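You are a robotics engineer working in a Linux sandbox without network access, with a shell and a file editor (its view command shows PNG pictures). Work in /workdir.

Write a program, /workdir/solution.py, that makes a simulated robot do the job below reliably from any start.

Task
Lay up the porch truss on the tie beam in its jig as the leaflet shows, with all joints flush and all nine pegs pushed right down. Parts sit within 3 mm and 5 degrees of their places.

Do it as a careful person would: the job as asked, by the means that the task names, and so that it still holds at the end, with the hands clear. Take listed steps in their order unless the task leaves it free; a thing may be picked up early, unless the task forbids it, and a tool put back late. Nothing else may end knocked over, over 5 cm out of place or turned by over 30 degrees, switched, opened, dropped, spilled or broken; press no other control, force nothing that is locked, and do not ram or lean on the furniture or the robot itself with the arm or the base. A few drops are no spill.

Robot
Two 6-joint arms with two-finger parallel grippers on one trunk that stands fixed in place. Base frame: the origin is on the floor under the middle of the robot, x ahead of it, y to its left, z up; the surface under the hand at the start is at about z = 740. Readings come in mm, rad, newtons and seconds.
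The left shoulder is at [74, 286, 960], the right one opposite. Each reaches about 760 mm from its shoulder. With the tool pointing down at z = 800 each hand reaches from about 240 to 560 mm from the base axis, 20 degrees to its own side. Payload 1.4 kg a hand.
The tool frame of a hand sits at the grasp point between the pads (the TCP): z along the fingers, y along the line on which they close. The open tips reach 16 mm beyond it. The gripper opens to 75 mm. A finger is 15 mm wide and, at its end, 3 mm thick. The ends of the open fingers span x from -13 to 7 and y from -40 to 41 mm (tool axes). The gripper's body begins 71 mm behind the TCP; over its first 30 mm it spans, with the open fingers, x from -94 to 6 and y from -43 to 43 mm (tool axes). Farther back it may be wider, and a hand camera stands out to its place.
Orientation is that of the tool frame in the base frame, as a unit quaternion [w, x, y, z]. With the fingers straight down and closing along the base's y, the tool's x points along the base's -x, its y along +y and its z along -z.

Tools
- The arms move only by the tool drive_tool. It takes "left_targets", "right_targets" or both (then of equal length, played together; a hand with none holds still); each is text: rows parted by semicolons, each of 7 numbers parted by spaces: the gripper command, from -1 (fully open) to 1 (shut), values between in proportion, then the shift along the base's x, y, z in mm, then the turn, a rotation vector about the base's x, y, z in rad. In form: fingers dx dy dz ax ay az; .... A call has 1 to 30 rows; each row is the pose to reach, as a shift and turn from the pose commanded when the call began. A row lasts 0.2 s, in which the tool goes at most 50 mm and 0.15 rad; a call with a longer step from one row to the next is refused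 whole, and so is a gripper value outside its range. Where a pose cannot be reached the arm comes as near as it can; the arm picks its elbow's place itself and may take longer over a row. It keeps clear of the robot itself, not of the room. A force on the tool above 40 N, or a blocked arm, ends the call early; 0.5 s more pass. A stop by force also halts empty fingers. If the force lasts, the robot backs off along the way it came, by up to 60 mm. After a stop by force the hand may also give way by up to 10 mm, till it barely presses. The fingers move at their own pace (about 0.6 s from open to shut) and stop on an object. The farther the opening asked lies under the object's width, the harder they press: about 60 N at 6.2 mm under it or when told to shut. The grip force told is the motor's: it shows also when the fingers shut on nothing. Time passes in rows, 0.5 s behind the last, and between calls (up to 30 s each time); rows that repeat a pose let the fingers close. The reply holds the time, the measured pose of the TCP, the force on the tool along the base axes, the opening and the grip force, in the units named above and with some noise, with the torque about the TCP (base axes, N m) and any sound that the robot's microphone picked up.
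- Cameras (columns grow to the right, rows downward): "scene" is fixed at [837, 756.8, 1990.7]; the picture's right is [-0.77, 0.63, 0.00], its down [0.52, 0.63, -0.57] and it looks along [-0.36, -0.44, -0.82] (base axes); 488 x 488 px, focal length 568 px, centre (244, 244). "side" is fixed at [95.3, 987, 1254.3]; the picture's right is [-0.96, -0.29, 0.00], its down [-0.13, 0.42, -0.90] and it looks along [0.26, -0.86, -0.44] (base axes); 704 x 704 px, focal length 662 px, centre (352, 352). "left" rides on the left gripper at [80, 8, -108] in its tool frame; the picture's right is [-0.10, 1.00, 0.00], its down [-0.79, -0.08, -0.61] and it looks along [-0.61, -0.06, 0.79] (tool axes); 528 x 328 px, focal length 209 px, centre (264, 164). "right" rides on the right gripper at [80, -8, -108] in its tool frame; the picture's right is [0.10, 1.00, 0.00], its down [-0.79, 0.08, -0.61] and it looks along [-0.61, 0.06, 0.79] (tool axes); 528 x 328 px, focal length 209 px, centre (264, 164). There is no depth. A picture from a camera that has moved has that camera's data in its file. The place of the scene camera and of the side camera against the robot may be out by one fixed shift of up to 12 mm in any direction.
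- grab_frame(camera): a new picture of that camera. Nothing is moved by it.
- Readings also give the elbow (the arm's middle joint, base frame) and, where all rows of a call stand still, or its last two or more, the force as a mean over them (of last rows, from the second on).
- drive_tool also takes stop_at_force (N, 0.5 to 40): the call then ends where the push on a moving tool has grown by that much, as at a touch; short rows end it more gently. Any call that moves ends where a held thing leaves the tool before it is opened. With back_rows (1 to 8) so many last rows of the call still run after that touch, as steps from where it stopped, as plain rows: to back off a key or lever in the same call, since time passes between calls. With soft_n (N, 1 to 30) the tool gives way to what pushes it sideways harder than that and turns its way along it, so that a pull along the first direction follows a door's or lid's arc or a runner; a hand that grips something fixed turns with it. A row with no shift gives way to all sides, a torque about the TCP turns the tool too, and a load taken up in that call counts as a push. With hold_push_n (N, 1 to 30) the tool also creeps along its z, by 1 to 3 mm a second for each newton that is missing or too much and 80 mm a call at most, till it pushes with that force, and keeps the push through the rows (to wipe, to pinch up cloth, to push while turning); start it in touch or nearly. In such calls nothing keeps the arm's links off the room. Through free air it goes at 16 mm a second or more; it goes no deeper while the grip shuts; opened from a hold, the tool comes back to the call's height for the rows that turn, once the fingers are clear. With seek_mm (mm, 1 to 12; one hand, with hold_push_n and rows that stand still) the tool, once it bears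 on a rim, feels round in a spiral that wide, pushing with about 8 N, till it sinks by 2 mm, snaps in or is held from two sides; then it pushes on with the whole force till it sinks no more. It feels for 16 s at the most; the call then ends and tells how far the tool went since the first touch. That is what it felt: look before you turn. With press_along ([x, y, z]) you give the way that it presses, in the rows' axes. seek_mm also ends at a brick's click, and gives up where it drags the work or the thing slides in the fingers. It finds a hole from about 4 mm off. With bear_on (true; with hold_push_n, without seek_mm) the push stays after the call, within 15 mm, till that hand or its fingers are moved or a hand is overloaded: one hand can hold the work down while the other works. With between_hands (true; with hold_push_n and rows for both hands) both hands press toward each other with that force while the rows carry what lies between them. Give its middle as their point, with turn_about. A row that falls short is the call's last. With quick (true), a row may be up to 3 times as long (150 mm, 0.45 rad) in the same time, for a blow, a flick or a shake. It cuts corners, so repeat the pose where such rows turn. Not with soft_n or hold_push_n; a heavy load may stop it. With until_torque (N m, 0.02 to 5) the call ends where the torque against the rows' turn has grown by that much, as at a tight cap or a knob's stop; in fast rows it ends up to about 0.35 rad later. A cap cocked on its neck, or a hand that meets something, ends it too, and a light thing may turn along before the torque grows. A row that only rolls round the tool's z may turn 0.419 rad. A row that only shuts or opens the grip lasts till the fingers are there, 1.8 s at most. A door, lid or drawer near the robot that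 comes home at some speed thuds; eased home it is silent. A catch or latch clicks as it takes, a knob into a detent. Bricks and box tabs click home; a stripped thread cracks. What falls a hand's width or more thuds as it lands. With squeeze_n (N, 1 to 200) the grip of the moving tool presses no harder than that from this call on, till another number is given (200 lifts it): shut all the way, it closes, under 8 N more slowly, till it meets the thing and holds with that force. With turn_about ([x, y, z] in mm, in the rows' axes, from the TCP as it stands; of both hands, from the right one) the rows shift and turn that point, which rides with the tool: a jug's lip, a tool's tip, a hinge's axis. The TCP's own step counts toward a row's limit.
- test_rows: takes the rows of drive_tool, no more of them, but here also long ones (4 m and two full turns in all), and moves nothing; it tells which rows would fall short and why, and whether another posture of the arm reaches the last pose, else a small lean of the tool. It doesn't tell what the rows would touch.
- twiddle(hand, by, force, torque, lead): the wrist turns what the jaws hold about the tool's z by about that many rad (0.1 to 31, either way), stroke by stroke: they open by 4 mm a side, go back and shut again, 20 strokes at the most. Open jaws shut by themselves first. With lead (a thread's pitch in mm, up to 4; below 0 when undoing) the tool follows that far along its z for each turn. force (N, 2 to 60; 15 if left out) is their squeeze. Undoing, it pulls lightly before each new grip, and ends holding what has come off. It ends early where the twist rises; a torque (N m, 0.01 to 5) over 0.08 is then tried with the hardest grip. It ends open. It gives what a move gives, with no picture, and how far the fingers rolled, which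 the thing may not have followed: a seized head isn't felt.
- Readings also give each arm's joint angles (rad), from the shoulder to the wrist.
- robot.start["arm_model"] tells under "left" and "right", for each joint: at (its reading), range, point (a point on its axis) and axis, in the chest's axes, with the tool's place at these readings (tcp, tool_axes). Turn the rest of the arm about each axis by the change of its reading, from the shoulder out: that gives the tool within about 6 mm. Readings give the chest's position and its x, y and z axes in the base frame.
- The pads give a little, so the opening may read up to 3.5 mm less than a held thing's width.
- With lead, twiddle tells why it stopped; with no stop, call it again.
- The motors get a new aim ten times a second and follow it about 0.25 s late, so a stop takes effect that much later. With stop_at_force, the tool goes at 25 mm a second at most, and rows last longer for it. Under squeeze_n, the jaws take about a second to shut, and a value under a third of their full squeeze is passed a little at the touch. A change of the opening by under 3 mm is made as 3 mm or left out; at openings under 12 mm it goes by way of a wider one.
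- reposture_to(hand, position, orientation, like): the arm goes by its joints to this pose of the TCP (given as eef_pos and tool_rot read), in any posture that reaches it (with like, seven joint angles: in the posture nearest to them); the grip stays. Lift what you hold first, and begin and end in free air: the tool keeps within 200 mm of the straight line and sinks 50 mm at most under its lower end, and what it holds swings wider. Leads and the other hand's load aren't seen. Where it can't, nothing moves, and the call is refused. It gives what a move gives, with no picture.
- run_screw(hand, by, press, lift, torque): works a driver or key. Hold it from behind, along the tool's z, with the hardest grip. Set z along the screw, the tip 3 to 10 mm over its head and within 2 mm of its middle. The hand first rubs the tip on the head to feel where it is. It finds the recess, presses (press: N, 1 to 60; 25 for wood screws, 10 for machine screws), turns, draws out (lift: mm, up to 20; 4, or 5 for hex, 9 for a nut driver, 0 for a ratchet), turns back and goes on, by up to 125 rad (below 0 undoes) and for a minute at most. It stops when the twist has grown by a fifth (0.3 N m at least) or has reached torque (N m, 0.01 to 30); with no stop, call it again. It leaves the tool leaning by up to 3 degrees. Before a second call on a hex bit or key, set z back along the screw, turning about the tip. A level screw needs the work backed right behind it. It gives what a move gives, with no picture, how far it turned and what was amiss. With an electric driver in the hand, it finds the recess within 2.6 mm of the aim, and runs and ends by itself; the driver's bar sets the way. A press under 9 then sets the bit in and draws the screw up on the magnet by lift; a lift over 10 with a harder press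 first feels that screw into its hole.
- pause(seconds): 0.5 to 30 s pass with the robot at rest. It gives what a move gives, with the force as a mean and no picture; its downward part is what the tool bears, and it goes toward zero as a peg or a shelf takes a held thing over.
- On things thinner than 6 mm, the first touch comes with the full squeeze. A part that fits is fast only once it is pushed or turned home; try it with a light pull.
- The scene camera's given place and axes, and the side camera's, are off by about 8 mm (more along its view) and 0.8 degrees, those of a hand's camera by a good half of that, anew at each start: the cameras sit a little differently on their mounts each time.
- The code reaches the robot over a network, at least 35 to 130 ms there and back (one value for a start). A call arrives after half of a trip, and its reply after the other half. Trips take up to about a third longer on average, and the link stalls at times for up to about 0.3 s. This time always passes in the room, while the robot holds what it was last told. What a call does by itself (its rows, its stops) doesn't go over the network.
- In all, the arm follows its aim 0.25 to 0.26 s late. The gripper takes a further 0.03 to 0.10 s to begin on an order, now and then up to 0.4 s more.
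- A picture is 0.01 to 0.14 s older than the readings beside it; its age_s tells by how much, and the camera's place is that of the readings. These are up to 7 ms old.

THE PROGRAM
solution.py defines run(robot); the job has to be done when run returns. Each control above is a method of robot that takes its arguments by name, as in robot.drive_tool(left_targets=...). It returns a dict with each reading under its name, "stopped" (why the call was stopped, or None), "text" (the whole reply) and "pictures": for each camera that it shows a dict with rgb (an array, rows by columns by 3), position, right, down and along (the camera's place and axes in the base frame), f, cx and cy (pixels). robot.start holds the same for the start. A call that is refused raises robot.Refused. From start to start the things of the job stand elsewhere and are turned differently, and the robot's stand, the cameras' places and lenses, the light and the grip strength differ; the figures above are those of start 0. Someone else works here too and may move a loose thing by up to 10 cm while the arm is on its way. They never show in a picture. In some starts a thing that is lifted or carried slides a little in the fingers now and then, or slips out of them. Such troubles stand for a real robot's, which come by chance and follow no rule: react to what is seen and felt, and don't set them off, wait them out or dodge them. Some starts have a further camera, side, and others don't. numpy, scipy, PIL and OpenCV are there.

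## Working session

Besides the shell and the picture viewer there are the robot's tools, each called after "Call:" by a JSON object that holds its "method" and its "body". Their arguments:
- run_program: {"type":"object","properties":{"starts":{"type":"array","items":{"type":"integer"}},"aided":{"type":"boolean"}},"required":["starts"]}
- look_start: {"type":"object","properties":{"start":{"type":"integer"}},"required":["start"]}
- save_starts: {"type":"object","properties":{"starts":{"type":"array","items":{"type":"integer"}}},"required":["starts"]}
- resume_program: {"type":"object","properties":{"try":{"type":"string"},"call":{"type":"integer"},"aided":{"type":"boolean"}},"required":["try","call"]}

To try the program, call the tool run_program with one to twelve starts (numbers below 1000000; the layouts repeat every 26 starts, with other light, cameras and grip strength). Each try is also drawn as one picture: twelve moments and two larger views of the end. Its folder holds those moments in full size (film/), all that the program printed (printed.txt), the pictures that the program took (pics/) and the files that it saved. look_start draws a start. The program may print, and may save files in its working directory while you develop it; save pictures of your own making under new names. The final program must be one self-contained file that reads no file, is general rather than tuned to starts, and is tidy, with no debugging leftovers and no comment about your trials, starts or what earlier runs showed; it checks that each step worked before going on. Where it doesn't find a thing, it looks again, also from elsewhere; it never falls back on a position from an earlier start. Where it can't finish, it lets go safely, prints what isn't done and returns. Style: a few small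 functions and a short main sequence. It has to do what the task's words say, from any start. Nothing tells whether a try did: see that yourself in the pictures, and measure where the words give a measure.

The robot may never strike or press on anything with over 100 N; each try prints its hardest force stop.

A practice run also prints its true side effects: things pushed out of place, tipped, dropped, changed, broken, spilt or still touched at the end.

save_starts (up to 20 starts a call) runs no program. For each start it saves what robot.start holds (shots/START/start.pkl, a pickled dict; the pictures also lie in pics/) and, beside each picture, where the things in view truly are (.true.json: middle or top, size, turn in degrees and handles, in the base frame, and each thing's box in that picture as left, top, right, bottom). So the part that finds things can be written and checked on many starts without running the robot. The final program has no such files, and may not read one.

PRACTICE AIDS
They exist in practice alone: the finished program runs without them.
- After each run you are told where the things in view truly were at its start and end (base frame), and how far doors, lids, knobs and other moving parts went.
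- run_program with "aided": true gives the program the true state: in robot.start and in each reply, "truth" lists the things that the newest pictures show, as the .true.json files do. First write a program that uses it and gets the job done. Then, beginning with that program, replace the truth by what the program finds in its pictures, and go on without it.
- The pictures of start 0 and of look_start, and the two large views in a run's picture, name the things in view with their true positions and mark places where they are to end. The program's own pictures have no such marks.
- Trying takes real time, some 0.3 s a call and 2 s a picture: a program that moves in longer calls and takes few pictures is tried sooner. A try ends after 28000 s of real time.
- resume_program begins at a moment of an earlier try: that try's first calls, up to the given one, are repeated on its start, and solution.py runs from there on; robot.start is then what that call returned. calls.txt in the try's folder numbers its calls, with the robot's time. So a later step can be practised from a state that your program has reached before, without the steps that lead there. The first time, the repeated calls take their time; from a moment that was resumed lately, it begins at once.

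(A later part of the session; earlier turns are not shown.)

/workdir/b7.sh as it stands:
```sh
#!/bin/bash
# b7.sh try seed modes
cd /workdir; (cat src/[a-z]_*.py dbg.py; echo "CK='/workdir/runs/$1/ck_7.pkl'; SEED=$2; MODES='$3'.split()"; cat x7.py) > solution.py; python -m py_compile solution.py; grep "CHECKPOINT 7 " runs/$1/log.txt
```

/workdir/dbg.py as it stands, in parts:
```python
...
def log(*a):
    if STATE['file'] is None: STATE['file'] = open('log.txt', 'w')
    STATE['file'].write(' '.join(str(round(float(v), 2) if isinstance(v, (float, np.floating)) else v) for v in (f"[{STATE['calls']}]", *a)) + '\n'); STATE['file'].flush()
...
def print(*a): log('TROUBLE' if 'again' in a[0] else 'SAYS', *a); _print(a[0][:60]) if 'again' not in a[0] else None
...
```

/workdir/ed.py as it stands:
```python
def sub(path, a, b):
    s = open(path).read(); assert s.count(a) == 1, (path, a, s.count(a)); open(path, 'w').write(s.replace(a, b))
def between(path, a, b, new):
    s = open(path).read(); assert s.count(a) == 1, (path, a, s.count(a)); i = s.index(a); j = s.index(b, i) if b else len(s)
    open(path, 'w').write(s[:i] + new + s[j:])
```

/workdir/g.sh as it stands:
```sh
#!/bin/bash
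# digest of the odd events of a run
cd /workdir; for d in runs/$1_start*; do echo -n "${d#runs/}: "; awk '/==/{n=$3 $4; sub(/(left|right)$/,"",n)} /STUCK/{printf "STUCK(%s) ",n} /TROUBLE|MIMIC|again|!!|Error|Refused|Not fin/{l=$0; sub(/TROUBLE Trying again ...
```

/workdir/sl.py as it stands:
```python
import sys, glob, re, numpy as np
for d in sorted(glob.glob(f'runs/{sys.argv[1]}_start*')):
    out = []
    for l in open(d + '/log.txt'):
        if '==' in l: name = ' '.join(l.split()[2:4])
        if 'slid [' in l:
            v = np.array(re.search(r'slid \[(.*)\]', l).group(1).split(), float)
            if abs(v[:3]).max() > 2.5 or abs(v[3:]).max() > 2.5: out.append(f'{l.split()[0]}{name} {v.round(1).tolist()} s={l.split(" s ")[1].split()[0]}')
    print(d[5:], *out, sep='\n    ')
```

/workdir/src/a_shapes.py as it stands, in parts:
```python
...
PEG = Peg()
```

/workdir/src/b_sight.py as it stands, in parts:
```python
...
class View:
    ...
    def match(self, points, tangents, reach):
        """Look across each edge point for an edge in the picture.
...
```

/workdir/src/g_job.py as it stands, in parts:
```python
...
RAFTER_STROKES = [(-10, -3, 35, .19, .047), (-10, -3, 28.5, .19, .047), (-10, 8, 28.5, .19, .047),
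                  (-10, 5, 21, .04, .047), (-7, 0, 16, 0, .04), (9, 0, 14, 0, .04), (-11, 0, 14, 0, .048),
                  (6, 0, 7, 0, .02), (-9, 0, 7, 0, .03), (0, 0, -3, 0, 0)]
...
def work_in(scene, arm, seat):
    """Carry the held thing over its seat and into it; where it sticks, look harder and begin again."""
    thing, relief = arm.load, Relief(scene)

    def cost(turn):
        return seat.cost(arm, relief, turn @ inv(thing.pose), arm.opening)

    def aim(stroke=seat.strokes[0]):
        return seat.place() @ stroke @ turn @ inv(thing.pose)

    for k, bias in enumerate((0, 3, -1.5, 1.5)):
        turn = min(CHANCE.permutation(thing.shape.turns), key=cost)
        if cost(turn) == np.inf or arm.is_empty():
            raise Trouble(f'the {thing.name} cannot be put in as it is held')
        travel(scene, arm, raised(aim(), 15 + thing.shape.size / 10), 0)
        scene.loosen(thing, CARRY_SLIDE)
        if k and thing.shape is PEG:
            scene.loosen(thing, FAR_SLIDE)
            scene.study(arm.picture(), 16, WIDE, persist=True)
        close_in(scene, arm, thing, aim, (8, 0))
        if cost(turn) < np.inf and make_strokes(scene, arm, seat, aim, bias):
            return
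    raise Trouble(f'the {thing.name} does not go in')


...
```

Call:
{"method": "run_program", "body": {"starts": [135,136,130,124,125,133,134,111,112,113,114,115]}}

```text
start 135: the program ran to its end; ended at 1000 s after 549 calls; force stops 0; side effects: none; picture: runs/029_start135/film.png
truly, at the start (base frame, mm): wide king post middle [321.0, 524.0, 755.0], turned -172.0 degrees; long rafter middle [431.0, 291.0, 755.0], turned 133.0 degrees; long rafter middle [413.0, -156.0, 755.0], turned -127.0 degrees; red strut middle [553.0, -405.0, 755.0], turned 143.0 degrees; red strut middle [234.0, -471.0, 755.0], turned 165.0 degrees; dovetailed cleat middle [420.0, 405.0, 755.0], turned -103.0 degrees; dovetailed cleat middle [537.0, 373.0, 755.0], turned -105.0 degrees; short peg middle [462.0, -173.0, 775.0], turned -66.0 degrees; short peg middle [476.0, -206.0, 775.0], turned -66.0 degrees; short peg middle [491.0, -238.0, 775.0], turned -66.0 degrees; short peg middle [495.0, -158.0, 775.0], turned -66.0 degrees; short peg middle [509.0, -191.0, 775.0], turned -66.0 degrees; short peg middle [524.0, -224.0, 775.0], turned -66.0 degrees; short peg middle [528.0, -144.0, 775.0], turned -66.0 degrees; short peg middle [542.0, -177.0, 775.0], turned -66.0 degrees; short peg middle [557.0, -209.0, 775.0], turned -66.0 degrees
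truly, at the end (base frame, mm): wide king post middle [354.0, 91.0, 764.0], turned 0.0 degrees; long rafter middle [338.0, 218.0, 764.0], turned 135.0 degrees; long rafter middle [338.0, -36.0, 764.0], turned -135.0 degrees; red strut middle [333.0, 137.0, 764.0], turned 46.0 degrees; red strut middle [332.0, 45.0, 764.0], turned -45.0 degrees; dovetailed cleat middle [347.0, 245.0, 764.0], turned -45.0 degrees; dovetailed cleat middle [346.0, -64.0, 764.0], turned -136.0 degrees; short peg middle [235.0, -140.0, 777.0], turned -65.0 degrees; short peg middle [375.0, 2.0, 777.0], turned 43.0 degrees; short peg middle [450.0, 76.0, 776.0], turned -21.0 degrees; short peg middle [300.0, 77.0, 776.0], turned -180.0 degrees; short peg middle [235.0, 91.0, 777.0], turned -158.0 degrees; short peg middle [451.0, 105.0, 776.0], turned -25.0 degrees; short peg middle [301.0, 105.0, 776.0], turned -66.0 degrees; short peg middle [376.0, 180.0, 777.0], turned 0.0 degrees; short peg middle [235.0, 321.0, 777.0], turned 70.0 degrees
The truss is laid up and pegged.

start 136: the program ran to its end; ended at 886 s after 497 calls; force stops 0; side effects: none; picture: runs/029_start136/film.png
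truly, at the start (base frame, mm): wide king post middle [456.0, 434.0, 755.0], turned 2.0 degrees; long rafter middle [436.0, 154.0, 755.0], turned 140.0 degrees; long rafter middle [431.0, -268.0, 755.0], turned -139.0 degrees; red strut middle [230.0, -461.0, 755.0], turned -11.0 degrees; red strut middle [378.0, -571.0, 755.0], turned 5.0 degrees; dovetailed cleat middle [432.0, 353.0, 755.0], turned 171.0 degrees; dovetailed cleat middle [474.0, 227.0, 755.0], turned -82.0 degrees; short peg middle [424.0, -406.0, 775.0], turned -115.0 degrees; short peg middle [409.0, -439.0, 775.0], turned -115.0 degrees; short peg middle [394.0, -471.0, 775.0], turned -115.0 degrees; short peg middle [456.0, -421.0, 775.0], turned -115.0 degrees; short peg middle [441.0, -454.0, 775.0], turned -115.0 degrees; short peg middle [426.0, -487.0, 775.0], turned -115.0 degrees; short peg middle [489.0, -436.0, 775.0], turned -115.0 degrees; short peg middle [474.0, -469.0, 775.0], turned -115.0 degrees; short peg middle [459.0, -502.0, 775.0], turned -115.0 degrees
truly, at the end (base frame, mm): wide king post middle [354.0, -60.0, 764.0], turned 0.0 degrees; long rafter middle [338.0, 67.0, 764.0], turned 135.0 degrees; long rafter middle [337.0, -188.0, 764.0], turned -135.0 degrees; red strut middle [333.0, -14.0, 764.0], turned 45.0 degrees; red strut middle [333.0, -107.0, 764.0], turned -45.0 degrees; dovetailed cleat middle [347.0, 94.0, 764.0], turned -45.0 degrees; dovetailed cleat middle [347.0, -214.0, 764.0], turned -134.0 degrees; short peg middle [301.0, -74.0, 776.0], turned -159.0 degrees; short peg middle [375.0, -150.0, 777.0], turned -114.0 degrees; short peg middle [235.0, -291.0, 776.0], turned 156.0 degrees; short peg middle [301.0, -46.0, 777.0], turned -137.0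 degrees; short peg middle [235.0, -60.0, 777.0], turned -24.0 degrees; short peg middle [451.0, -74.0, 776.0], turned -92.0 degrees; short peg middle [235.0, 170.0, 776.0], turned -23.0 degrees; short peg middle [376.0, 29.0, 777.0], turned -68.0 degrees; short peg middle [451.0, -46.0, 777.0], turned -69.0 degrees
The truss is laid up and pegged.

start 130: the program ran to its end; ended at 879 s after 506 calls; force stops 0; side effects: none; picture: runs/029_start130/film.png
truly, at the start (base frame, mm): wide king post middle [384.0, 485.0, 755.0], turned 13.0 degrees; long rafter middle [419.0, 242.0, 755.0], turned 135.0 degrees; long rafter middle [416.0, -165.0, 755.0], turned -135.0 degrees; red strut middle [249.0, -359.0, 755.0], turned 2.0 degrees; red strut middle [274.0, -534.0, 755.0], turned 18.0 degrees; dovetailed cleat middle [434.0, 322.0, 755.0], turned -106.0 degrees; dovetailed cleat middle [524.0, 271.0, 755.0], turned -56.0 degrees; short peg middle [476.0, -278.0, 775.0], turned -109.0 degrees; short peg middle [465.0, -312.0, 775.0], turned -109.0 degrees; short peg middle [453.0, -346.0, 775.0], turned -109.0 degrees; short peg middle [510.0, -289.0, 775.0], turned -109.0 degrees; short peg middle [499.0, -324.0, 775.0], turned -109.0 degrees; short peg middle [487.0, -358.0, 775.0], turned -109.0 degrees; short peg middle [544.0, -301.0, 775.0], turned -109.0 degrees; short peg middle [533.0, -335.0, 775.0], turned -109.0 degrees; short peg middle [521.0, -369.0, 775.0], turned -109.0 degrees
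truly, at the end (base frame, mm): wide king post middle [354.0, 39.0, 764.0], turned 0.0 degrees; long rafter middle [339.0, 166.0, 764.0], turned 135.0 degrees; long rafter middle [338.0, -87.0, 764.0], turned -135.0 degrees; red strut middle [334.0, 86.0, 764.0], turned 45.0 degrees; red strut middle [332.0, -6.0, 764.0], turned -45.0 degrees; dovetailed cleat middle [348.0, 193.0, 764.0], turned -44.0 degrees; dovetailed cleat middle [347.0, -115.0, 764.0], turned -135.0 degrees; short peg middle [451.0, 25.0, 776.0], turned 117.0 degrees; short peg middle [375.0, -49.0, 776.0], turned -153.0 degrees; short peg middle [235.0, -190.0, 776.0], turned -104.0 degrees; short peg middle [451.0, 53.0, 776.0], turned -61.0 degrees; short peg middle [235.0, 40.0, 776.0], turned -154.0 degrees; short peg middle [301.0, 26.0, 777.0], turned -132.0 degrees; short peg middle [236.0, 269.0, 777.0], turned 72.0 degrees; short peg middle [377.0, 128.0, 776.0], turned 95.0 degrees; short peg middle [301.0, 54.0, 777.0], turned 136.0 degrees
The truss is laid up and pegged.

start 124: the program ran to its end; ended at 899 s after 488 calls; force stops 0; side effects: none; picture: runs/029_start124/film.png
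truly, at the start (base frame, mm): wide king post middle [388.0, 406.0, 755.0], turned 169.0 degrees; long rafter middle [485.0, 126.0, 755.0], turned 134.0 degrees; long rafter middle [488.0, -239.0, 755.0], turned -131.0 degrees; red strut middle [343.0, -515.0, 755.0], turned -6.0 degrees; red strut middle [392.0, -578.0, 755.0], turned -176.0 degrees; dovetailed cleat middle [407.0, 304.0, 755.0], turned -112.0 degrees; dovetailed cleat middle [527.0, 186.0, 755.0], turned -64.0 degrees; short peg middle [501.0, -355.0, 775.0], turned -76.0 degrees; short peg middle [510.0, -390.0, 775.0], turned -76.0 degrees; short peg middle [518.0, -425.0, 775.0], turned -76.0 degrees; short peg middle [536.0, -347.0, 775.0], turned -76.0 degrees; short peg middle [545.0, -382.0, 775.0], turned -76.0 degrees; short peg middle [553.0, -417.0, 775.0], turned -76.0 degrees; short peg middle [571.0, -338.0, 775.0], turned -76.0 degrees; short peg middle [580.0, -373.0, 775.0], turned -76.0 degrees; short peg middle [588.0, -408.0, 775.0], turned -76.0 degrees
truly, at the end (base frame, mm): wide king post middle [403.0, -60.0, 764.0], turned 0.0 degrees; long rafter middle [387.0, 67.0, 764.0], turned 135.0 degrees; long rafter middle [387.0, -187.0, 764.0], turned -135.0 degrees; red strut middle [382.0, -14.0, 764.0], turned 45.0 degrees; red strut middle [382.0, -106.0, 764.0], turned -45.0 degrees; dovetailed cleat middle [397.0, 94.0, 764.0], turned -45.0 degrees; dovetailed cleat middle [397.0, -215.0, 764.0], turned -135.0 degrees; short peg middle [284.0, -291.0, 777.0], turned -144.0 degrees; short peg middle [425.0, -149.0, 777.0], turned 155.0 degrees; short peg middle [500.0, -74.0, 777.0], turned -7.0 degrees; short peg middle [350.0, -74.0, 776.0], turned -99.0 degrees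; short peg middle [284.0, -60.0, 777.0], turned -121.0 degrees; short peg middle [500.0, -46.0, 777.0], turned -54.0 degrees; short peg middle [350.0, -46.0, 777.0], turned 38.0 degrees; short peg middle [425.0, 29.0, 776.0], turned -80.0 degrees; short peg middle [285.0, 170.0, 776.0], turned 15.0 degrees
The truss is laid up and pegged.

start 125: the program ran to its end; ended at 823 s after 475 calls; force stops 0; side effects: none; picture: runs/029_start125/film.png
truly, at the start (base frame, mm): wide king post middle [542.0, 429.0, 755.0], turned 10.0 degrees; long rafter middle [481.0, 132.0, 755.0], turned 131.0 degrees; long rafter middle [466.0, -265.0, 755.0], turned -135.0 degrees; red strut middle [381.0, -526.0, 755.0], turned -84.0 degrees; red strut middle [262.0, -581.0, 755.0], turned 33.0 degrees; dovetailed cleat middle [407.0, 326.0, 755.0], turned -107.0 degrees; dovetailed cleat middle [529.0, 271.0, 755.0], turned -88.0 degrees; short peg middle [495.0, -360.0, 775.0], turned -119.0 degrees; short peg middle [478.0, -392.0, 775.0], turned -119.0 degrees; short peg middle [460.0, -423.0, 775.0], turned -119.0 degrees; short peg middle [527.0, -378.0, 775.0], turned -119.0 degrees; short peg middle [509.0, -409.0, 775.0], turned -119.0 degrees; short peg middle [492.0, -441.0, 775.0], turned -119.0 degrees; short peg middle [558.0, -396.0, 775.0], turned -119.0 degrees; short peg middle [541.0, -427.0, 775.0], turned -119.0 degrees; short peg middle [523.0, -458.0, 775.0], turned -119.0 degrees
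truly, at the end (base frame, mm): wide king post middle [404.0, -60.0, 764.0], turned 0.0 degrees; long rafter middle [388.0, 67.0, 764.0], turned 135.0 degrees; long rafter middle [388.0, -187.0, 764.0], turned -135.0 degrees; red strut middle [383.0, -14.0, 764.0], turned 45.0 degrees; red strut middle [383.0, -107.0, 764.0], turned -45.0 degrees; dovetailed cleat middle [398.0, 94.0, 764.0], turned -46.0 degrees; dovetailed cleat middle [397.0, -215.0, 764.0], turned -135.0 degrees; short peg middle [351.0, -75.0, 776.0], turned -122.0 degrees; short peg middle [425.0, -150.0, 777.0], turned 81.0 degrees; short peg middle [284.0, -290.0, 777.0], turned 80.0 degrees; short peg middle [351.0, -46.0, 776.0], turned 124.0 degrees; short peg middle [285.0, -60.0, 777.0], turned -31.0 degrees; short peg middle [501.0, -75.0, 776.0], turned -99.0 degrees; short peg middle [285.0, 170.0, 776.0], turned -26.0 degrees; short peg middle [426.0, 29.0, 777.0], turned -75.0 degrees; short peg middle [501.0, -46.0, 776.0], turned -99.0 degrees
The truss is laid up and pegged.

start 133: the program ran to its end; ended at 793 s after 457 calls; force stops 0; side effects: none; picture: runs/029_start133/film.png
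truly, at the start (base frame, mm): wide king post middle [451.0, 363.0, 755.0], turned -1.0 degrees; long rafter middle [509.0, 144.0, 755.0], turned 132.0 degrees; long rafter middle [460.0, -296.0, 755.0], turned -131.0 degrees; red strut middle [236.0, -541.0, 755.0], turned -114.0 degrees; red strut middle [466.0, -533.0, 755.0], turned -14.0 degrees; dovetailed cleat middle [578.0, 249.0, 755.0], turned -67.0 degrees; dovetailed cleat middle [446.0, 440.0, 755.0], turned -95.0 degrees; short peg middle [547.0, -259.0, 775.0], turned -128.0 degrees; short peg middle [524.0, -287.0, 775.0], turned -128.0 degrees; short peg middle [502.0, -315.0, 775.0], turned -128.0 degrees; short peg middle [575.0, -281.0, 775.0], turned -128.0 degrees; short peg middle [553.0, -309.0, 775.0], turned -128.0 degrees; short peg middle [530.0, -337.0, 775.0], turned -128.0 degrees; short peg middle [603.0, -303.0, 775.0], turned -128.0 degrees; short peg middle [581.0, -332.0, 775.0], turned -128.0 degrees; short peg middle [559.0, -360.0, 775.0], turned -128.0 degrees
truly, at the end (base frame, mm): wide king post middle [404.0, -61.0, 764.0], turned 0.0 degrees; long rafter middle [388.0, 66.0, 764.0], turned 135.0 degrees; long rafter middle [388.0, -188.0, 764.0], turned -135.0 degrees; red strut middle [383.0, -14.0, 764.0], turned 45.0 degrees; red strut middle [383.0, -108.0, 764.0], turned -45.0 degrees; dovetailed cleat middle [397.0, -215.0, 764.0], turned -135.0 degrees; dovetailed cleat middle [398.0, 94.0, 764.0], turned -46.0 degrees; short peg middle [351.0, -75.0, 777.0], turned -129.0 degrees; short peg middle [426.0, -150.0, 777.0], turned -106.0 degrees; short peg middle [285.0, -291.0, 777.0], turned 120.0 degrees; short peg middle [351.0, -47.0, 777.0], turned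 -42.0 degrees; short peg middle [285.0, -60.0, 777.0], turned -155.0 degrees; short peg middle [501.0, -75.0, 776.0], turned -152.0 degrees; short peg middle [285.0, 170.0, 776.0], turned -61.0 degrees; short peg middle [426.0, 29.0, 776.0], turned -106.0 degrees; short peg middle [501.0, -47.0, 776.0], turned -87.0 degrees
The truss is laid up and pegged.

start 134: the program ran to its end; ended at 854 s after 492 calls; force stops 0; side effects: none; picture: runs/029_start134/film.png
truly, at the start (base frame, mm): wide king post middle [414.0, 294.0, 755.0], turned -1.0 degrees; long rafter middle [516.0, 94.0, 755.0], turned 135.0 degrees; long rafter middle [526.0, -300.0, 755.0], turned -137.0 degrees; red strut middle [355.0, -652.0, 755.0], turned 56.0 degrees; red strut middle [519.0, -581.0, 755.0], turned 176.0 degrees; dovetailed cleat middle [586.0, 199.0, 755.0], turned -120.0 degrees; dovetailed cleat middle [468.0, 385.0, 755.0], turned 63.0 degrees; short peg middle [528.0, -434.0, 775.0], turned -77.0 degrees; short peg middle [536.0, -469.0, 775.0], turned -77.0 degrees; short peg middle [544.0, -505.0, 775.0], turned -77.0 degrees; short peg middle [563.0, -426.0, 775.0], turned -77.0 degrees; short peg middle [571.0, -461.0, 775.0], turned -77.0 degrees; short peg middle [579.0, -497.0, 775.0], turned -77.0 degrees; short peg middle [599.0, -418.0, 775.0], turned -77.0 degrees; short peg middle [607.0, -453.0, 775.0], turned -77.0 degrees; short peg middle [615.0, -489.0, 775.0], turned -77.0 degrees
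truly, at the end (base frame, mm): wide king post middle [454.0, -110.0, 764.0], turned 0.0 degrees; long rafter middle [438.0, 17.0, 764.0], turned 135.0 degrees; long rafter middle [438.0, -238.0, 764.0], turned -135.0 degrees; red strut middle [433.0, -64.0, 764.0], turned 45.0 degrees; red strut middle [433.0, -157.0, 764.0], turned -45.0 degrees; dovetailed cleat middle [448.0, -265.0, 764.0], turned -135.0 degrees; dovetailed cleat middle [447.0, 43.0, 764.0], turned -45.0 degrees; short peg middle [335.0, -341.0, 777.0], turned 59.0 degrees; short peg middle [476.0, -200.0, 777.0], turned 126.0 degrees; short peg middle [401.0, -125.0, 776.0], turned -9.0 degrees; short peg middle [551.0, -125.0, 776.0], turned -7.0 degrees; short peg middle [335.0, -110.0, 776.0], turned -8.0 degrees; short peg middle [401.0, -96.0, 777.0], turned -99.0 degrees; short peg middle [551.0, -96.0, 776.0], turned -9.0 degrees; short peg middle [476.0, -21.0, 777.0], turned -54.0 degrees; short peg middle [334.0, 120.0, 777.0], turned 37.0 degrees
The truss is laid up and pegged.

start 111: the program ran to its end; ended at 913 s after 493 calls; force stops 0; side effects: none; picture: runs/029_start111/film.png
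truly, at the start (base frame, mm): wide king post middle [450.0, 457.0, 755.0], turned -11.0 degrees; long rafter middle [516.0, 194.0, 755.0], turned 135.0 degrees; long rafter middle [520.0, -197.0, 755.0], turned -135.0 degrees; red strut middle [330.0, -409.0, 755.0], turned -15.0 degrees; red strut middle [537.0, -480.0, 755.0], turned 179.0 degrees; dovetailed cleat middle [520.0, 258.0, 755.0], turned -74.0 degrees; dovetailed cleat middle [626.0, 170.0, 755.0], turned -52.0 degrees; short peg middle [533.0, -304.0, 775.0], turned -62.0 degrees; short peg middle [550.0, -336.0, 775.0], turned -62.0 degrees; short peg middle [566.0, -368.0, 775.0], turned -62.0 degrees; short peg middle [565.0, -288.0, 775.0], turned -62.0 degrees; short peg middle [581.0, -319.0, 775.0], turned -62.0 degrees; short peg middle [598.0, -351.0, 775.0], turned -62.0 degrees; short peg middle [597.0, -271.0, 775.0], turned -62.0 degrees; short peg middle [613.0, -303.0, 775.0], turned -62.0 degrees; short peg middle [630.0, -335.0, 775.0], turned -62.0 degrees
truly, at the end (base frame, mm): wide king post middle [453.0, -10.0, 764.0], turned 0.0 degrees; long rafter middle [438.0, 118.0, 764.0], turned 135.0 degrees; long rafter middle [438.0, -137.0, 764.0], turned -135.0 degrees; red strut middle [433.0, 37.0, 764.0], turned 45.0 degrees; red strut middle [432.0, -56.0, 764.0], turned -45.0 degrees; dovetailed cleat middle [447.0, 144.0, 764.0], turned -45.0 degrees; dovetailed cleat middle [447.0, -164.0, 764.0], turned -136.0 degrees; short peg middle [335.0, -240.0, 777.0], turned -60.0 degrees; short peg middle [476.0, -99.0, 777.0], turned 141.0 degrees; short peg middle [400.0, -24.0, 777.0], turned 4.0 degrees; short peg middle [550.0, -24.0, 776.0], turned -39.0 degrees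; short peg middle [335.0, -10.0, 777.0], turned -38.0 degrees; short peg middle [400.0, 5.0, 776.0], turned 6.0 degrees; short peg middle [551.0, 5.0, 776.0], turned -39.0 degrees; short peg middle [476.0, 80.0, 777.0], turned -37.0 degrees; short peg middle [334.0, 220.0, 776.0], turned -61.0 degrees
The truss is laid up and pegged.

start 112: the program ran to its end; ended at 958 s after 507 calls; force stops 0; side effects: none; picture: runs/029_start112/film.png
truly, at the start (base frame, mm): wide king post middle [395.0, 425.0, 755.0], turned 3.0 degrees; long rafter middle [491.0, 159.0, 755.0], turned 123.0 degrees; long rafter middle [467.0, -248.0, 755.0], turned -134.0 degrees; red strut middle [328.0, -532.0, 755.0], turned 110.0 degrees; red strut middle [583.0, -596.0, 755.0], turned 109.0 degrees; dovetailed cleat middle [500.0, 282.0, 755.0], turned -80.0 degrees; dovetailed cleat middle [545.0, 180.0, 755.0], turned -62.0 degrees; short peg middle [467.0, -348.0, 775.0], turned -54.0 degrees; short peg middle [488.0, -377.0, 775.0], turned -54.0 degrees; short peg middle [509.0, -406.0, 775.0], turned -54.0 degrees; short peg middle [496.0, -327.0, 775.0], turned -54.0 degrees; short peg middle [517.0, -356.0, 775.0], turned -54.0 degrees; short peg middle [538.0, -385.0, 775.0], turned -54.0 degrees; short peg middle [526.0, -306.0, 775.0], turned -54.0 degrees; short peg middle [547.0, -335.0, 775.0], turned -54.0 degrees; short peg middle [568.0, -364.0, 775.0], turned -54.0 degrees
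truly, at the end (base frame, mm): wide king post middle [404.0, -60.0, 764.0], turned 0.0 degrees; long rafter middle [388.0, 67.0, 764.0], turned 135.0 degrees; long rafter middle [388.0, -187.0, 764.0], turned -135.0 degrees; red strut middle [383.0, -14.0, 764.0], turned 45.0 degrees; red strut middle [383.0, -106.0, 764.0], turned -45.0 degrees; dovetailed cleat middle [398.0, 94.0, 764.0], turned -46.0 degrees; dovetailed cleat middle [398.0, -214.0, 764.0], turned -135.0 degrees; short peg middle [285.0, -290.0, 777.0], turned -41.0 degrees; short peg middle [426.0, -148.0, 777.0], turned -119.0 degrees; short peg middle [285.0, -60.0, 777.0], turned 164.0 degrees; short peg middle [351.0, -74.0, 776.0], turned -69.0 degrees; short peg middle [501.0, -74.0, 776.0], turned 22.0 degrees; short peg middle [501.0, -46.0, 777.0], turned -1.0 degrees; short peg middle [351.0, -46.0, 777.0], turned -23.0 degrees; short peg middle [426.0, 30.0, 776.0], turned 21.0 degrees; short peg middle [285.0, 170.0, 777.0], turned 16.0 degrees
The truss is laid up and pegged.

start 113: the program ran to its end; ended at 1000 s after 528 calls; force stops 0; side effects: none; picture: runs/029_start113/film.png
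truly, at the start (base frame, mm): wide king post middle [357.0, 466.0, 755.0], turned 22.0 degrees; long rafter middle [431.0, 181.0, 755.0], turned 125.0 degrees; long rafter middle [416.0, -265.0, 755.0], turned -135.0 degrees; red strut middle [521.0, -549.0, 755.0], turned 40.0 degrees; red strut middle [273.0, -538.0, 755.0], turned 177.0 degrees; dovetailed cleat middle [353.0, 210.0, 755.0], turned -84.0 degrees; dovetailed cleat middle [476.0, 232.0, 755.0], turned -101.0 degrees; short peg middle [489.0, -308.0, 775.0], turned -91.0 degrees; short peg middle [489.0, -344.0, 775.0], turned -91.0 degrees; short peg middle [488.0, -380.0, 775.0], turned -91.0 degrees; short peg middle [525.0, -308.0, 775.0], turned -91.0 degrees; short peg middle [525.0, -344.0, 775.0], turned -91.0 degrees; short peg middle [524.0, -380.0, 775.0], turned -91.0 degrees; short peg middle [561.0, -309.0, 775.0], turned -91.0 degrees; short peg middle [561.0, -345.0, 775.0], turned -91.0 degrees; short peg middle [560.0, -381.0, 775.0], turned -91.0 degrees
truly, at the end (base frame, mm): wide king post middle [354.0, -60.0, 764.0], turned 0.0 degrees; long rafter middle [338.0, 67.0, 764.0], turned 135.0 degrees; long rafter middle [337.0, -187.0, 764.0], turned -135.0 degrees; red strut middle [333.0, -13.0, 764.0], turned 45.0 degrees; red strut middle [333.0, -106.0, 764.0], turned -45.0 degrees; dovetailed cleat middle [347.0, -215.0, 764.0], turned -137.0 degrees; dovetailed cleat middle [347.0, 94.0, 764.0], turned -45.0 degrees; short peg middle [235.0, -290.0, 777.0], turned -91.0 degrees; short peg middle [375.0, -150.0, 777.0], turned -164.0 degrees; short peg middle [450.0, -74.0, 777.0], turned 133.0 degrees; short peg middle [301.0, -73.0, 776.0], turned 134.0 degrees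; short peg middle [235.0, -60.0, 777.0], turned -113.0 degrees; short peg middle [451.0, -45.0, 777.0], turned -68.0 degrees; short peg middle [301.0, -46.0, 777.0], turned 153.0 degrees; short peg middle [376.0, 30.0, 776.0], turned -25.0 degrees; short peg middle [235.0, 170.0, 777.0], turned -1.0 degrees
The truss is laid up and pegged.

start 114: the program ran to its end; ended at 875 s after 495 calls; force stops 0; side effects: none; picture: runs/029_start114/film.png
truly, at the start (base frame, mm): wide king post middle [448.0, 497.0, 755.0], turned 15.0 degrees; long rafter middle [516.0, 194.0, 755.0], turned 135.0 degrees; long rafter middle [516.0, -215.0, 755.0], turned -135.0 degrees; red strut middle [454.0, -526.0, 755.0], turned -116.0 degrees; red strut middle [601.0, -493.0, 755.0], turned -7.0 degrees; dovetailed cleat middle [429.0, 344.0, 755.0], turned -66.0 degrees; dovetailed cleat middle [639.0, 226.0, 755.0], turned -62.0 degrees; short peg middle [552.0, -287.0, 775.0], turned -113.0 degrees; short peg middle [539.0, -320.0, 775.0], turned -113.0 degrees; short peg middle [525.0, -354.0, 775.0], turned -113.0 degrees; short peg middle [586.0, -301.0, 775.0], turned -113.0 degrees; short peg middle [572.0, -334.0, 775.0], turned -113.0 degrees; short peg middle [558.0, -368.0, 775.0], turned -113.0 degrees; short peg middle [619.0, -315.0, 775.0], turned -113.0 degrees; short peg middle [605.0, -348.0, 775.0], turned -113.0 degrees; short peg middle [591.0, -381.0, 775.0], turned -113.0 degrees
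truly, at the end (base frame, mm): wide king post middle [454.0, -10.0, 764.0], turned 0.0 degrees; long rafter middle [438.0, 117.0, 764.0], turned 135.0 degrees; long rafter middle [438.0, -137.0, 764.0], turned -135.0 degrees; red strut middle [433.0, 36.0, 764.0], turned 45.0 degrees; red strut middle [433.0, -56.0, 764.0], turned -45.0 degrees; dovetailed cleat middle [448.0, 144.0, 764.0], turned -46.0 degrees; dovetailed cleat middle [447.0, -164.0, 764.0], turned -137.0 degrees; short peg middle [551.0, -24.0, 777.0], turned -89.0 degrees; short peg middle [476.0, -99.0, 777.0], turned -66.0 degrees; short peg middle [335.0, -240.0, 777.0], turned 137.0 degrees; short peg middle [551.0, 4.0, 777.0], turned -90.0 degrees; short peg middle [335.0, -10.0, 777.0], turned -45.0 degrees; short peg middle [401.0, -24.0, 776.0], turned -67.0 degrees; short peg middle [335.0, 220.0, 777.0], turned -21.0 degrees; short peg middle [476.0, 79.0, 777.0], turned -67.0 degrees; short peg middle [401.0, 4.0, 776.0], turned -90.0 degrees
The truss is laid up and pegged.

start 115: the program ran to its end; ended at 924 s after 519 calls; force stops 0; side effects: none; picture: runs/029_start115/film.png
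truly, at the start (base frame, mm): wide king post middle [430.0, 351.0, 755.0], turned -22.0 degrees; long rafter middle [651.0, 214.0, 755.0], turned -90.0 degrees; long rafter middle [521.0, -302.0, 755.0], turned -136.0 degrees; red strut middle [312.0, -570.0, 755.0], turned 58.0 degrees; red strut middle [514.0, -616.0, 755.0], turned -175.0 degrees; dovetailed cleat middle [445.0, 168.0, 755.0], turned -25.0 degrees; dovetailed cleat middle [548.0, 209.0, 755.0], turned -82.0 degrees; short peg middle [510.0, -425.0, 775.0], turned -130.0 degrees; short peg middle [487.0, -453.0, 775.0], turned -130.0 degrees; short peg middle [464.0, -481.0, 775.0], turned -130.0 degrees; short peg middle [537.0, -448.0, 775.0], turned -130.0 degrees; short peg middle [514.0, -476.0, 775.0], turned -130.0 degrees; short peg middle [491.0, -504.0, 775.0], turned -130.0 degrees; short peg middle [565.0, -471.0, 775.0], turned -130.0 degrees; short peg middle [542.0, -499.0, 775.0], turned -130.0 degrees; short peg middle [519.0, -527.0, 775.0], turned -130.0 degrees
truly, at the end (base frame, mm): wide king post middle [454.0, -109.0, 764.0], turned 0.0 degrees; long rafter middle [438.0, 18.0, 764.0], turned 135.0 degrees; long rafter middle [437.0, -237.0, 764.0], turned -135.0 degrees; red strut middle [433.0, -63.0, 764.0], turned 45.0 degrees; red strut middle [433.0, -156.0, 764.0], turned -46.0 degrees; dovetailed cleat middle [447.0, -264.0, 764.0], turned -135.0 degrees; dovetailed cleat middle [447.0, 46.0, 764.0], turned -44.0 degrees; short peg middle [550.0, -123.0, 776.0], turned -131.0 degrees; short peg middle [475.0, -199.0, 777.0], turned -85.0 degrees; short peg middle [334.0, -340.0, 777.0], turned -85.0 degrees; short peg middle [551.0, -95.0, 776.0], turned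 -108.0 degrees; short peg middle [335.0, -109.0, 776.0], turned -63.0 degrees; short peg middle [401.0, -123.0, 777.0], turned -175.0 degrees; short peg middle [335.0, 121.0, 776.0], turned -17.0 degrees; short peg middle [476.0, -20.0, 776.0], turned -86.0 degrees; short peg middle [401.0, -95.0, 777.0], turned 141.0 degrees
The truss is laid up and pegged.
```

```bash
cd /workdir; ./g.sh 029 | cut -c1-400; python sl.py 029 | grep -B1 '\[' | grep -v '^--' | cut -c1-120; for d in runs/029_*; do echo -n "${d#runs/029_start}: "; sed '/CHECKPOINT 0/q' $d/log.txt | awk '/search/{for(i=1;i<=NF;i++) if($i ~ /^0\.[0-9]+$/){printf "%s%s ", substr($(i-1),1,2), substr($i,2); break}} END{print ""}'; done
```

```text
029_start111: DONE
029_start112: [335] peg rack is not where it was. | DONE
029_start113: [135] !! stopped in row 3 (right hand): the held thing left the tool; the commanded pose i | [135] right arm was stopped: stopped in row 3 (right hand): the held thing left the tool;  | STUCK(rightrafter) STUCK(rightrafter) STUCK(rightrafter) DONE
029_start114: DONE
029_start115: DONE
029_start124: DONE
029_start125: STUCK(rightrafter) DONE
029_start130: DONE
029_start133: DONE
029_start134: DONE
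029_start135: [88] !! stopped in row 5 (left hand): the held thing left the tool; the commanded pose is  | [88] left arm was stopped: stopped in row 5 (left hand): the held thing left the tool; the | DONE
029_start136: [61] king post is not where it was. | DONE
029_start113
    [156]right rafter [3.2, -0.9, -1.3, 0.4, 5.3, -0.6] s=0.55
    [171]right rafter [3.7, -1.2, -3.7, 0.7, 7.2, -1.1] s=0.56
029_start114
    [254]cleat left [-2.9, -0.2, -2.6, -0.5, 0.6, -0.3] s=0.86
029_start124
    [183]left strut [0.6, 0.1, 3.2, -0.3, -2.4, -0.2] s=0.78
029_start125
    [77]king post [0.7, -0.2, 5.6, -0.3, -1.0, -0.2] s=0.78
    [147]right rafter [-0.8, 0.2, -0.1, -0.0, 2.9, -0.0] s=0.78
    [405]peg right [-2.6, 0.2, -1.3, 0.1, 0.4, 0.0] s=0.8
111: po.73 ra.82 ra.77 ra.86 st.91 st.86 st.88 st.85 cl.7 cl.69 cl.64 cl.66 
112: po.83 ra.81 ra.75 ra.81 st.79 st.79 st.73 st.71 cl.79 cl.75 
113: po.88 ra.79 ra.71 ra.79 ra.76 st.84 st.88 st.79 st.88 cl.78 cl.68 cl.75 
114: po.88 ra.88 ra.83 ra.85 st.89 st.85 st.84 st.89 cl.82 cl.81 
115: po.75 ra.9 ra.78 ra.85 st.88 st.88 st.87 st.9 cl.8 cl.71 cl.76 
124: po.74 ra.75 ra.73 ra.79 st.77 st.9 st.75 st.89 cl.74 cl.67 cl.75 
125: po.77 ra.86 ra.78 ra.76 st.9 st.89 st.87 st.9 cl.73 cl.61 cl.78 
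130: po.89 ra.88 ra.82 ra.74 st.85 st.89 st.84 st.85 cl.86 cl.8 
133: po.86 ra.86 ra.86 ra.81 st.89 st.86 st.87 st.83 cl.87 cl.78 
134: po.85 ra.89 ra.84 ra.88 st.91 st.91 st.87 st.88 cl.84 cl.73 
135: po.89 ra.88 ra.86 ra.77 st.89 st.9 st.87 st.84 cl.84 cl.83 
136: po.83 ra.88 ra.83 ra.84 st.89 st.87 st.81 st.86 cl.8 cl.73 
```

```bash
cd /workdir && cat > rs.py <<'E'
import re,sys,glob,numpy as np
np.set_printoptions(precision=0,suppress=True,linewidth=220)
rows=[]
for r in sys.argv[2:]:
  for f in sorted(glob.glob(f'runs/{r}*/log.txt')):
    cur=None;blk=[]
    for l in open(f):
        if '==' in l: cur=l.split('==')[1].strip()
        if 'want' in l:
            blk.append([float(x) for x in re.findall(r'-?\d+\.\d',l.split('want')[1])])
        elif blk:
            if re.match(sys.argv[1],cur) and len(blk)>2: rows.append((f.split('/')[1],cur[:24],np.array(blk),'STUCK' in l))
            blk=[]
f=lambda a:' '.join('%d'%round(v) for v in a)
for n,c,b,s in rows:
    print(n[9:],c[:1],'| along',f(b[3:,6]),'| across',f(b[:,7]),'| foot',f(b[2:,8]),'| apex',f(b[2:,8]-300*np.radians(b[2:,10])),'| Fz',f(b[:,14]),'STUCK'*s)
E
python rs.py '(left|right) rafter' 029; sed -n '/== right rafter/,/CHECKPOINT 3/p' runs/029_start113/log.txt | grep -v want | cut -c1-150;  sed -n '/== right rafter/,/CHECKPOINT 3/p' runs/029_start125/log.txt | grep -v want | cut -c1-150
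```

```text
111 l | along -8 2 -3 1 -2 -1 | across 3 -2 -1 0 -1 1 0 1 1 | foot 23 19 20 10 11 4 2 | apex 8 4 -1 3 -1 1 -1 | Fz 0 -3 0 1 2 0 0 -1 5 
111 r | along -9 3 -3 2 -3 -1 | across -4 0 0 -1 0 -1 0 -2 -1 | foot 20 17 16 7 8 1 0 | apex 7 3 0 1 -2 0 -2 | Fz 0 -3 -1 -1 2 -2 2 -2 4 
112 l | along -9 2 -2 0 -2 -1 | across 5 0 1 1 0 0 0 1 1 | foot 22 18 18 7 9 2 1 | apex 8 2 -2 0 -3 0 -2 | Fz 1 0 6 3 1 -2 1 1 8 
112 r | along -8 3 -3 2 -2 -1 | across -2 1 0 0 0 -2 0 -2 -1 | foot 20 17 18 7 10 1 0 | apex 7 3 0 2 -1 0 -2 | Fz 0 -2 -2 0 0 0 0 -1 5 
113 l | along -9 4 -2 2 -2 0 | across 3 -1 0 1 1 1 0 1 1 | foot 22 18 18 6 10 1 0 | apex 7 3 0 2 -2 0 -1 | Fz 1 -1 1 2 1 0 -2 1 8 
113 r | along -10 -8 -11 -9 | across -4 0 -1 -1 -1 -1 0 | foot 22 20 26 19 22 | apex 8 6 -4 4 -3 | Fz 12 1 4 12 14 21 27 STUCK
113 r | along -11 -10 | across -2 1 -1 -2 -1 | foot 26 25 31 | apex 11 9 -2 | Fz 0 1 6 17 19 STUCK
113 r | along -8 -3 -4 -3 | across -3 1 1 0 0 -1 1 | foot 20 17 22 14 17 | apex 6 5 -4 6 -1 | Fz 5 0 0 4 7 16 20 STUCK
113 r | along -6 2 -4 2 -3 -1 | across -3 1 0 0 0 -1 0 -1 -1 | foot 22 18 19 12 11 6 1 | apex 9 4 -1 6 -1 2 -2 | Fz 0 -2 -1 0 0 3 1 0 10 
114 l | along -11 2 -4 0 -3 -2 | across 3 0 0 1 0 2 0 2 1 | foot 24 19 19 8 11 3 2 | apex 8 2 -1 2 -2 -1 -1 | Fz 0 0 2 1 2 0 1 0 8 
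114 r | along -8 2 -2 2 -1 0 | across -3 2 2 1 2 0 2 0 1 | foot 21 17 18 10 11 4 0 | apex 7 5 0 3 0 1 -1 | Fz 0 -2 0 0 1 1 1 0 3 
115 l | along -9 4 -6 2 -5 -1 | across 2 2 1 1 1 1 1 1 1 | foot 21 18 17 12 8 7 2 | apex 7 2 0 1 0 -1 -1 | Fz 1 -2 0 0 2 0 3 1 4 
115 r | along -10 1 -6 0 -5 -3 | across -2 0 -1 -2 -1 -2 -2 -2 -2 | foot 22 20 20 10 11 6 4 | apex 8 5 1 0 -1 0 0 | Fz 1 -2 0 2 1 -1 2 2 9 
124 l | along -10 2 -3 1 -3 -2 | across 3 -1 0 1 0 1 0 2 1 | foot 23 19 18 10 11 4 2 | apex 8 3 0 3 -2 -1 -1 | Fz 0 -3 2 0 1 -2 0 -1 7 
124 r | along -7 2 -3 2 -3 -1 | across -2 1 0 0 0 -1 1 -1 0 | foot 20 16 18 8 9 3 0 | apex 7 4 -1 1 -1 -1 -2 | Fz -1 -2 0 0 1 0 0 0 3 
125 l | along -9 3 -3 2 -3 -1 | across 3 -1 0 1 0 1 0 1 0 | foot 23 19 20 9 11 4 2 | apex 8 4 0 2 -1 0 0 | Fz 0 -1 0 1 -1 0 -1 -1 3 
125 r | along -12 -1 -4 -1 -4 -2 | across -2 1 1 0 1 0 1 0 0 | foot 20 17 19 10 14 7 7 | apex 5 1 -2 5 1 5 4 | Fz 0 -2 0 1 4 10 10 18 22 STUCK
125 r | along -7 3 -2 2 -2 0 | across -3 2 1 0 1 0 0 0 0 | foot 22 18 19 10 10 4 -2 | apex 9 5 2 4 2 2 -2 | Fz 0 -2 -1 -2 1 -1 0 0 7 
130 l | along -10 3 -3 1 -3 -1 | across 2 -1 -1 0 0 0 0 1 0 | foot 23 19 18 9 11 2 2 | apex 8 3 -1 2 -2 -1 -2 | Fz 0 0 4 2 2 -2 0 0 8 
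130 r | along -7 4 -1 3 -1 0 | across -2 2 2 1 1 1 1 0 0 | foot 22 17 18 6 9 1 -1 | apex 7 3 0 3 -1 1 -2 | Fz 1 0 -1 0 2 0 0 -1 8 
133 l | along -9 3 -2 1 -1 -1 | across 3 -1 -1 0 0 1 0 1 1 | foot 25 19 18 8 10 2 0 | apex 10 4 -1 4 1 1 0 | Fz 0 -1 4 0 2 -2 3 -1 8 
133 r | along -8 3 -2 2 -1 0 | across -6 1 1 0 0 -1 0 -1 0 | foot 20 16 17 11 9 5 0 | apex 7 6 -1 5 -1 4 -1 | Fz 0 -4 -1 1 2 1 1 0 9 
134 l | along -8 3 -1 2 -2 -1 | across 3 -1 0 1 1 0 0 0 0 | foot 21 18 18 8 11 2 1 | apex 7 4 -1 3 -1 1 -2 | Fz 0 -1 -1 1 3 -2 4 -1 6 
134 r | along -8 4 -4 2 -2 0 | across -2 2 1 0 1 -1 1 -1 -1 | foot 21 17 17 9 9 3 0 | apex 6 3 -1 1 -2 -1 -2 | Fz 0 -2 0 0 0 0 1 -1 4 
135 l | along -8 4 -4 2 -3 -1 | across 3 0 1 1 1 2 2 2 2 | foot 22 18 18 10 11 4 1 | apex 7 4 0 2 -1 1 -1 | Fz 0 -3 0 2 1 0 0 1 8 
135 r | along -9 3 -2 2 -2 0 | across -3 2 2 0 0 0 0 0 0 | foot 20 17 18 8 8 2 0 | apex 6 2 -2 3 -2 -1 -2 | Fz 0 -2 0 3 2 1 0 -1 9 
136 l | along -8 3 -3 2 -2 -1 | across 4 -1 -1 0 0 0 -1 0 1 | foot 23 18 19 8 10 3 1 | apex 8 4 -1 3 -1 0 -1 | Fz 1 0 0 0 0 -1 0 0 4 
136 r | along -8 4 -3 3 -2 0 | across -3 1 1 0 1 0 1 0 0 | foot 20 16 17 8 10 2 0 | apex 6 4 0 2 -1 -2 -2 | Fz 0 -3 -1 1 0 0 1 -1 7 
[122] == right rafter right 38 0 0 True [228.67 -63.71 749.02]
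[132]   off [-1.02  0.52 -0.03  0.05  0.09  0.55] s 0.8 pic 48
[133] closed 37.8
[135] !! stopped in row 3 (right hand): the held thing left the tool; the commanded pose is now the measured one ["right joints allow a turn about the
[135] TROUBLE Trying again, as the right arm was stopped: stopped in row 3 (right hand): the held thing left the tool; the commanded pose is now the m
[142]   search right rafter 0.78 [ 420. -297.  755.] -11.0 [-0.  0.  1.] pic 50
[142] == right rafter right 38 0 0 True [228.9  -63.72 749.05]
[148]   off [-0.64 -1.19  0.29 -0.04  0.4  -0.19] s 0.86 pic 53
[149] closed 37.5
[152]   wide look
[156]   off [ 0.15 -0.1  -0.01 -0.67 -0.37 -0.08] s 0.55 slid [ 3.17 -0.88 -1.32  0.44  5.26 -0.57] pic 56
[164] STUCK
[171]   off [-1.29 -0.26 -0.07 -0.51 -0.06 -0.07] s 0.56 slid [ 3.73 -1.19 -3.68  0.71  7.22 -1.08] pic 59
[177] STUCK
[182]   wide look
[184]   off [ 1.87  1.95 -1.71  0.39 -0.42 -0.  ] s 0.93 slid [ 1.21 -0.06  0.69  1.12 -0.05  0.13] pic 62
[192] STUCK
[199]   off [ 0.22 -0.1  -0.   -0.16 -0.09 -0.25] s 0.68 slid [ 0.65 -0.06  0.86  1.09 -1.24  0.17] pic 65
[211] SITS True 0.86 [ 0.03 -0.49 -0.35  0.01 -0.04  0.05]
[211] CHECKPOINT 3 1024
[113] == right rafter right 38 0 0 True [290.28 -57.27 749.06]
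[122]   off [-1.19  0.26 -1.88  0.14  0.32  0.06] s 0.87 pic 46
[123] closed 37.6
[130]   off [-0.03 -1.14 -0.52 -0.3  -0.12 -0.21] s 0.81 slid [-0.47  0.14  0.72  0.14 -0.02 -0.  ] pic 49
[140] STUCK
[147]   off [-0.53  0.28 -0.57 -0.16 -0.03  0.12] s 0.78 slid [-0.77  0.18 -0.08 -0.03  2.87 -0.02] pic 52
[159] SITS True 0.9 [ 0.06 -1.01 -0.36  0.03  0.05 -0.01]
[159] CHECKPOINT 3 739
```

```bash
cd /workdir && python - <<'E'
from ed import *
sub('src/g_job.py',"(-10, 5, 21, .04, .047), (-7, 0, 16, 0, .04), (9, 0, 14, 0, .04), ","(-10, 5, 21, .04, .047), (-7, 0, 16, 0, .033), (11, 0, 14, 0, .028), ")
sub('src/g_job.py',"if k and thing.shape is PEG:","if k:")
E
echo "SPOTS = []" >> x7.py; ./b7.sh 029_start133 2 "tip pivot tip"; for s in 111 112 114 115 124 130 134 136; do rm -rf runs/029_start$s/pics runs/029_start$s/film; done; rm -rf runs/028_start1{04,08,10}/pics; du -sh .
```

```text
[261] CHECKPOINT 7 1012
1.3G	.
```

Call:
{"method": "resume_program", "body": {"try": "029_start133", "call": 261, "aided": true}}

```text
start 133: the program ran to its end; ended at 3781 s after 960 calls; force stops 0; side effects: none; picture: runs/030_start133/film.png
truly, at the start (base frame, mm): wide king post middle [451.0, 363.0, 755.0], turned -1.0 degrees; long rafter middle [509.0, 144.0, 755.0], turned 132.0 degrees; long rafter middle [460.0, -296.0, 755.0], turned -131.0 degrees; red strut middle [236.0, -541.0, 755.0], turned -114.0 degrees; red strut middle [466.0, -533.0, 755.0], turned -14.0 degrees; dovetailed cleat middle [578.0, 249.0, 755.0], turned -67.0 degrees; dovetailed cleat middle [446.0, 440.0, 755.0], turned -95.0 degrees; short peg middle [547.0, -259.0, 775.0], turned -128.0 degrees; short peg middle [524.0, -287.0, 775.0], turned -128.0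 degrees; short peg middle [502.0, -315.0, 775.0], turned -128.0 degrees; short peg middle [575.0, -281.0, 775.0], turned -128.0 degrees; short peg middle [553.0, -309.0, 775.0], turned -128.0 degrees; short peg middle [530.0, -337.0, 775.0], turned -128.0 degrees; short peg middle [603.0, -303.0, 775.0], turned -128.0 degrees; short peg middle [581.0, -332.0, 775.0], turned -128.0 degrees; short peg middle [559.0, -360.0, 775.0], turned -128.0 degrees
truly, at the end (base frame, mm): wide king post middle [404.0, -61.0, 764.0], turned 0.0 degrees; long rafter middle [388.0, 67.0, 764.0], turned 135.0 degrees; long rafter middle [388.0, -188.0, 764.0], turned -135.0 degrees; red strut middle [383.0, -14.0, 764.0], turned 45.0 degrees; red strut middle [383.0, -108.0, 764.0], turned -45.0 degrees; dovetailed cleat middle [397.0, -216.0, 764.0], turned -135.0 degrees; dovetailed cleat middle [398.0, 94.0, 764.0], turned -46.0 degrees; short peg middle [420.0, -101.0, 784.0], turned 2.0 degrees; short peg middle [426.0, -150.0, 777.0], turned 70.0 degrees; short peg middle [415.0, -295.0, 746.0], turned -109.0 degrees; short peg middle [392.0, -15.0, 785.0], turned 44.0 degrees; short peg middle [285.0, -60.0, 777.0], turned -66.0 degrees; short peg middle [451.0, -231.0, 750.0], turned 44.0 degrees; short peg middle [549.0, -187.0, 746.0], turned -171.0 degrees; short peg middle [426.0, 29.0, 777.0], turned -23.0 degrees; short peg middle [567.0, -307.0, 778.0], turned 161.0 degrees
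ALL DONE
```

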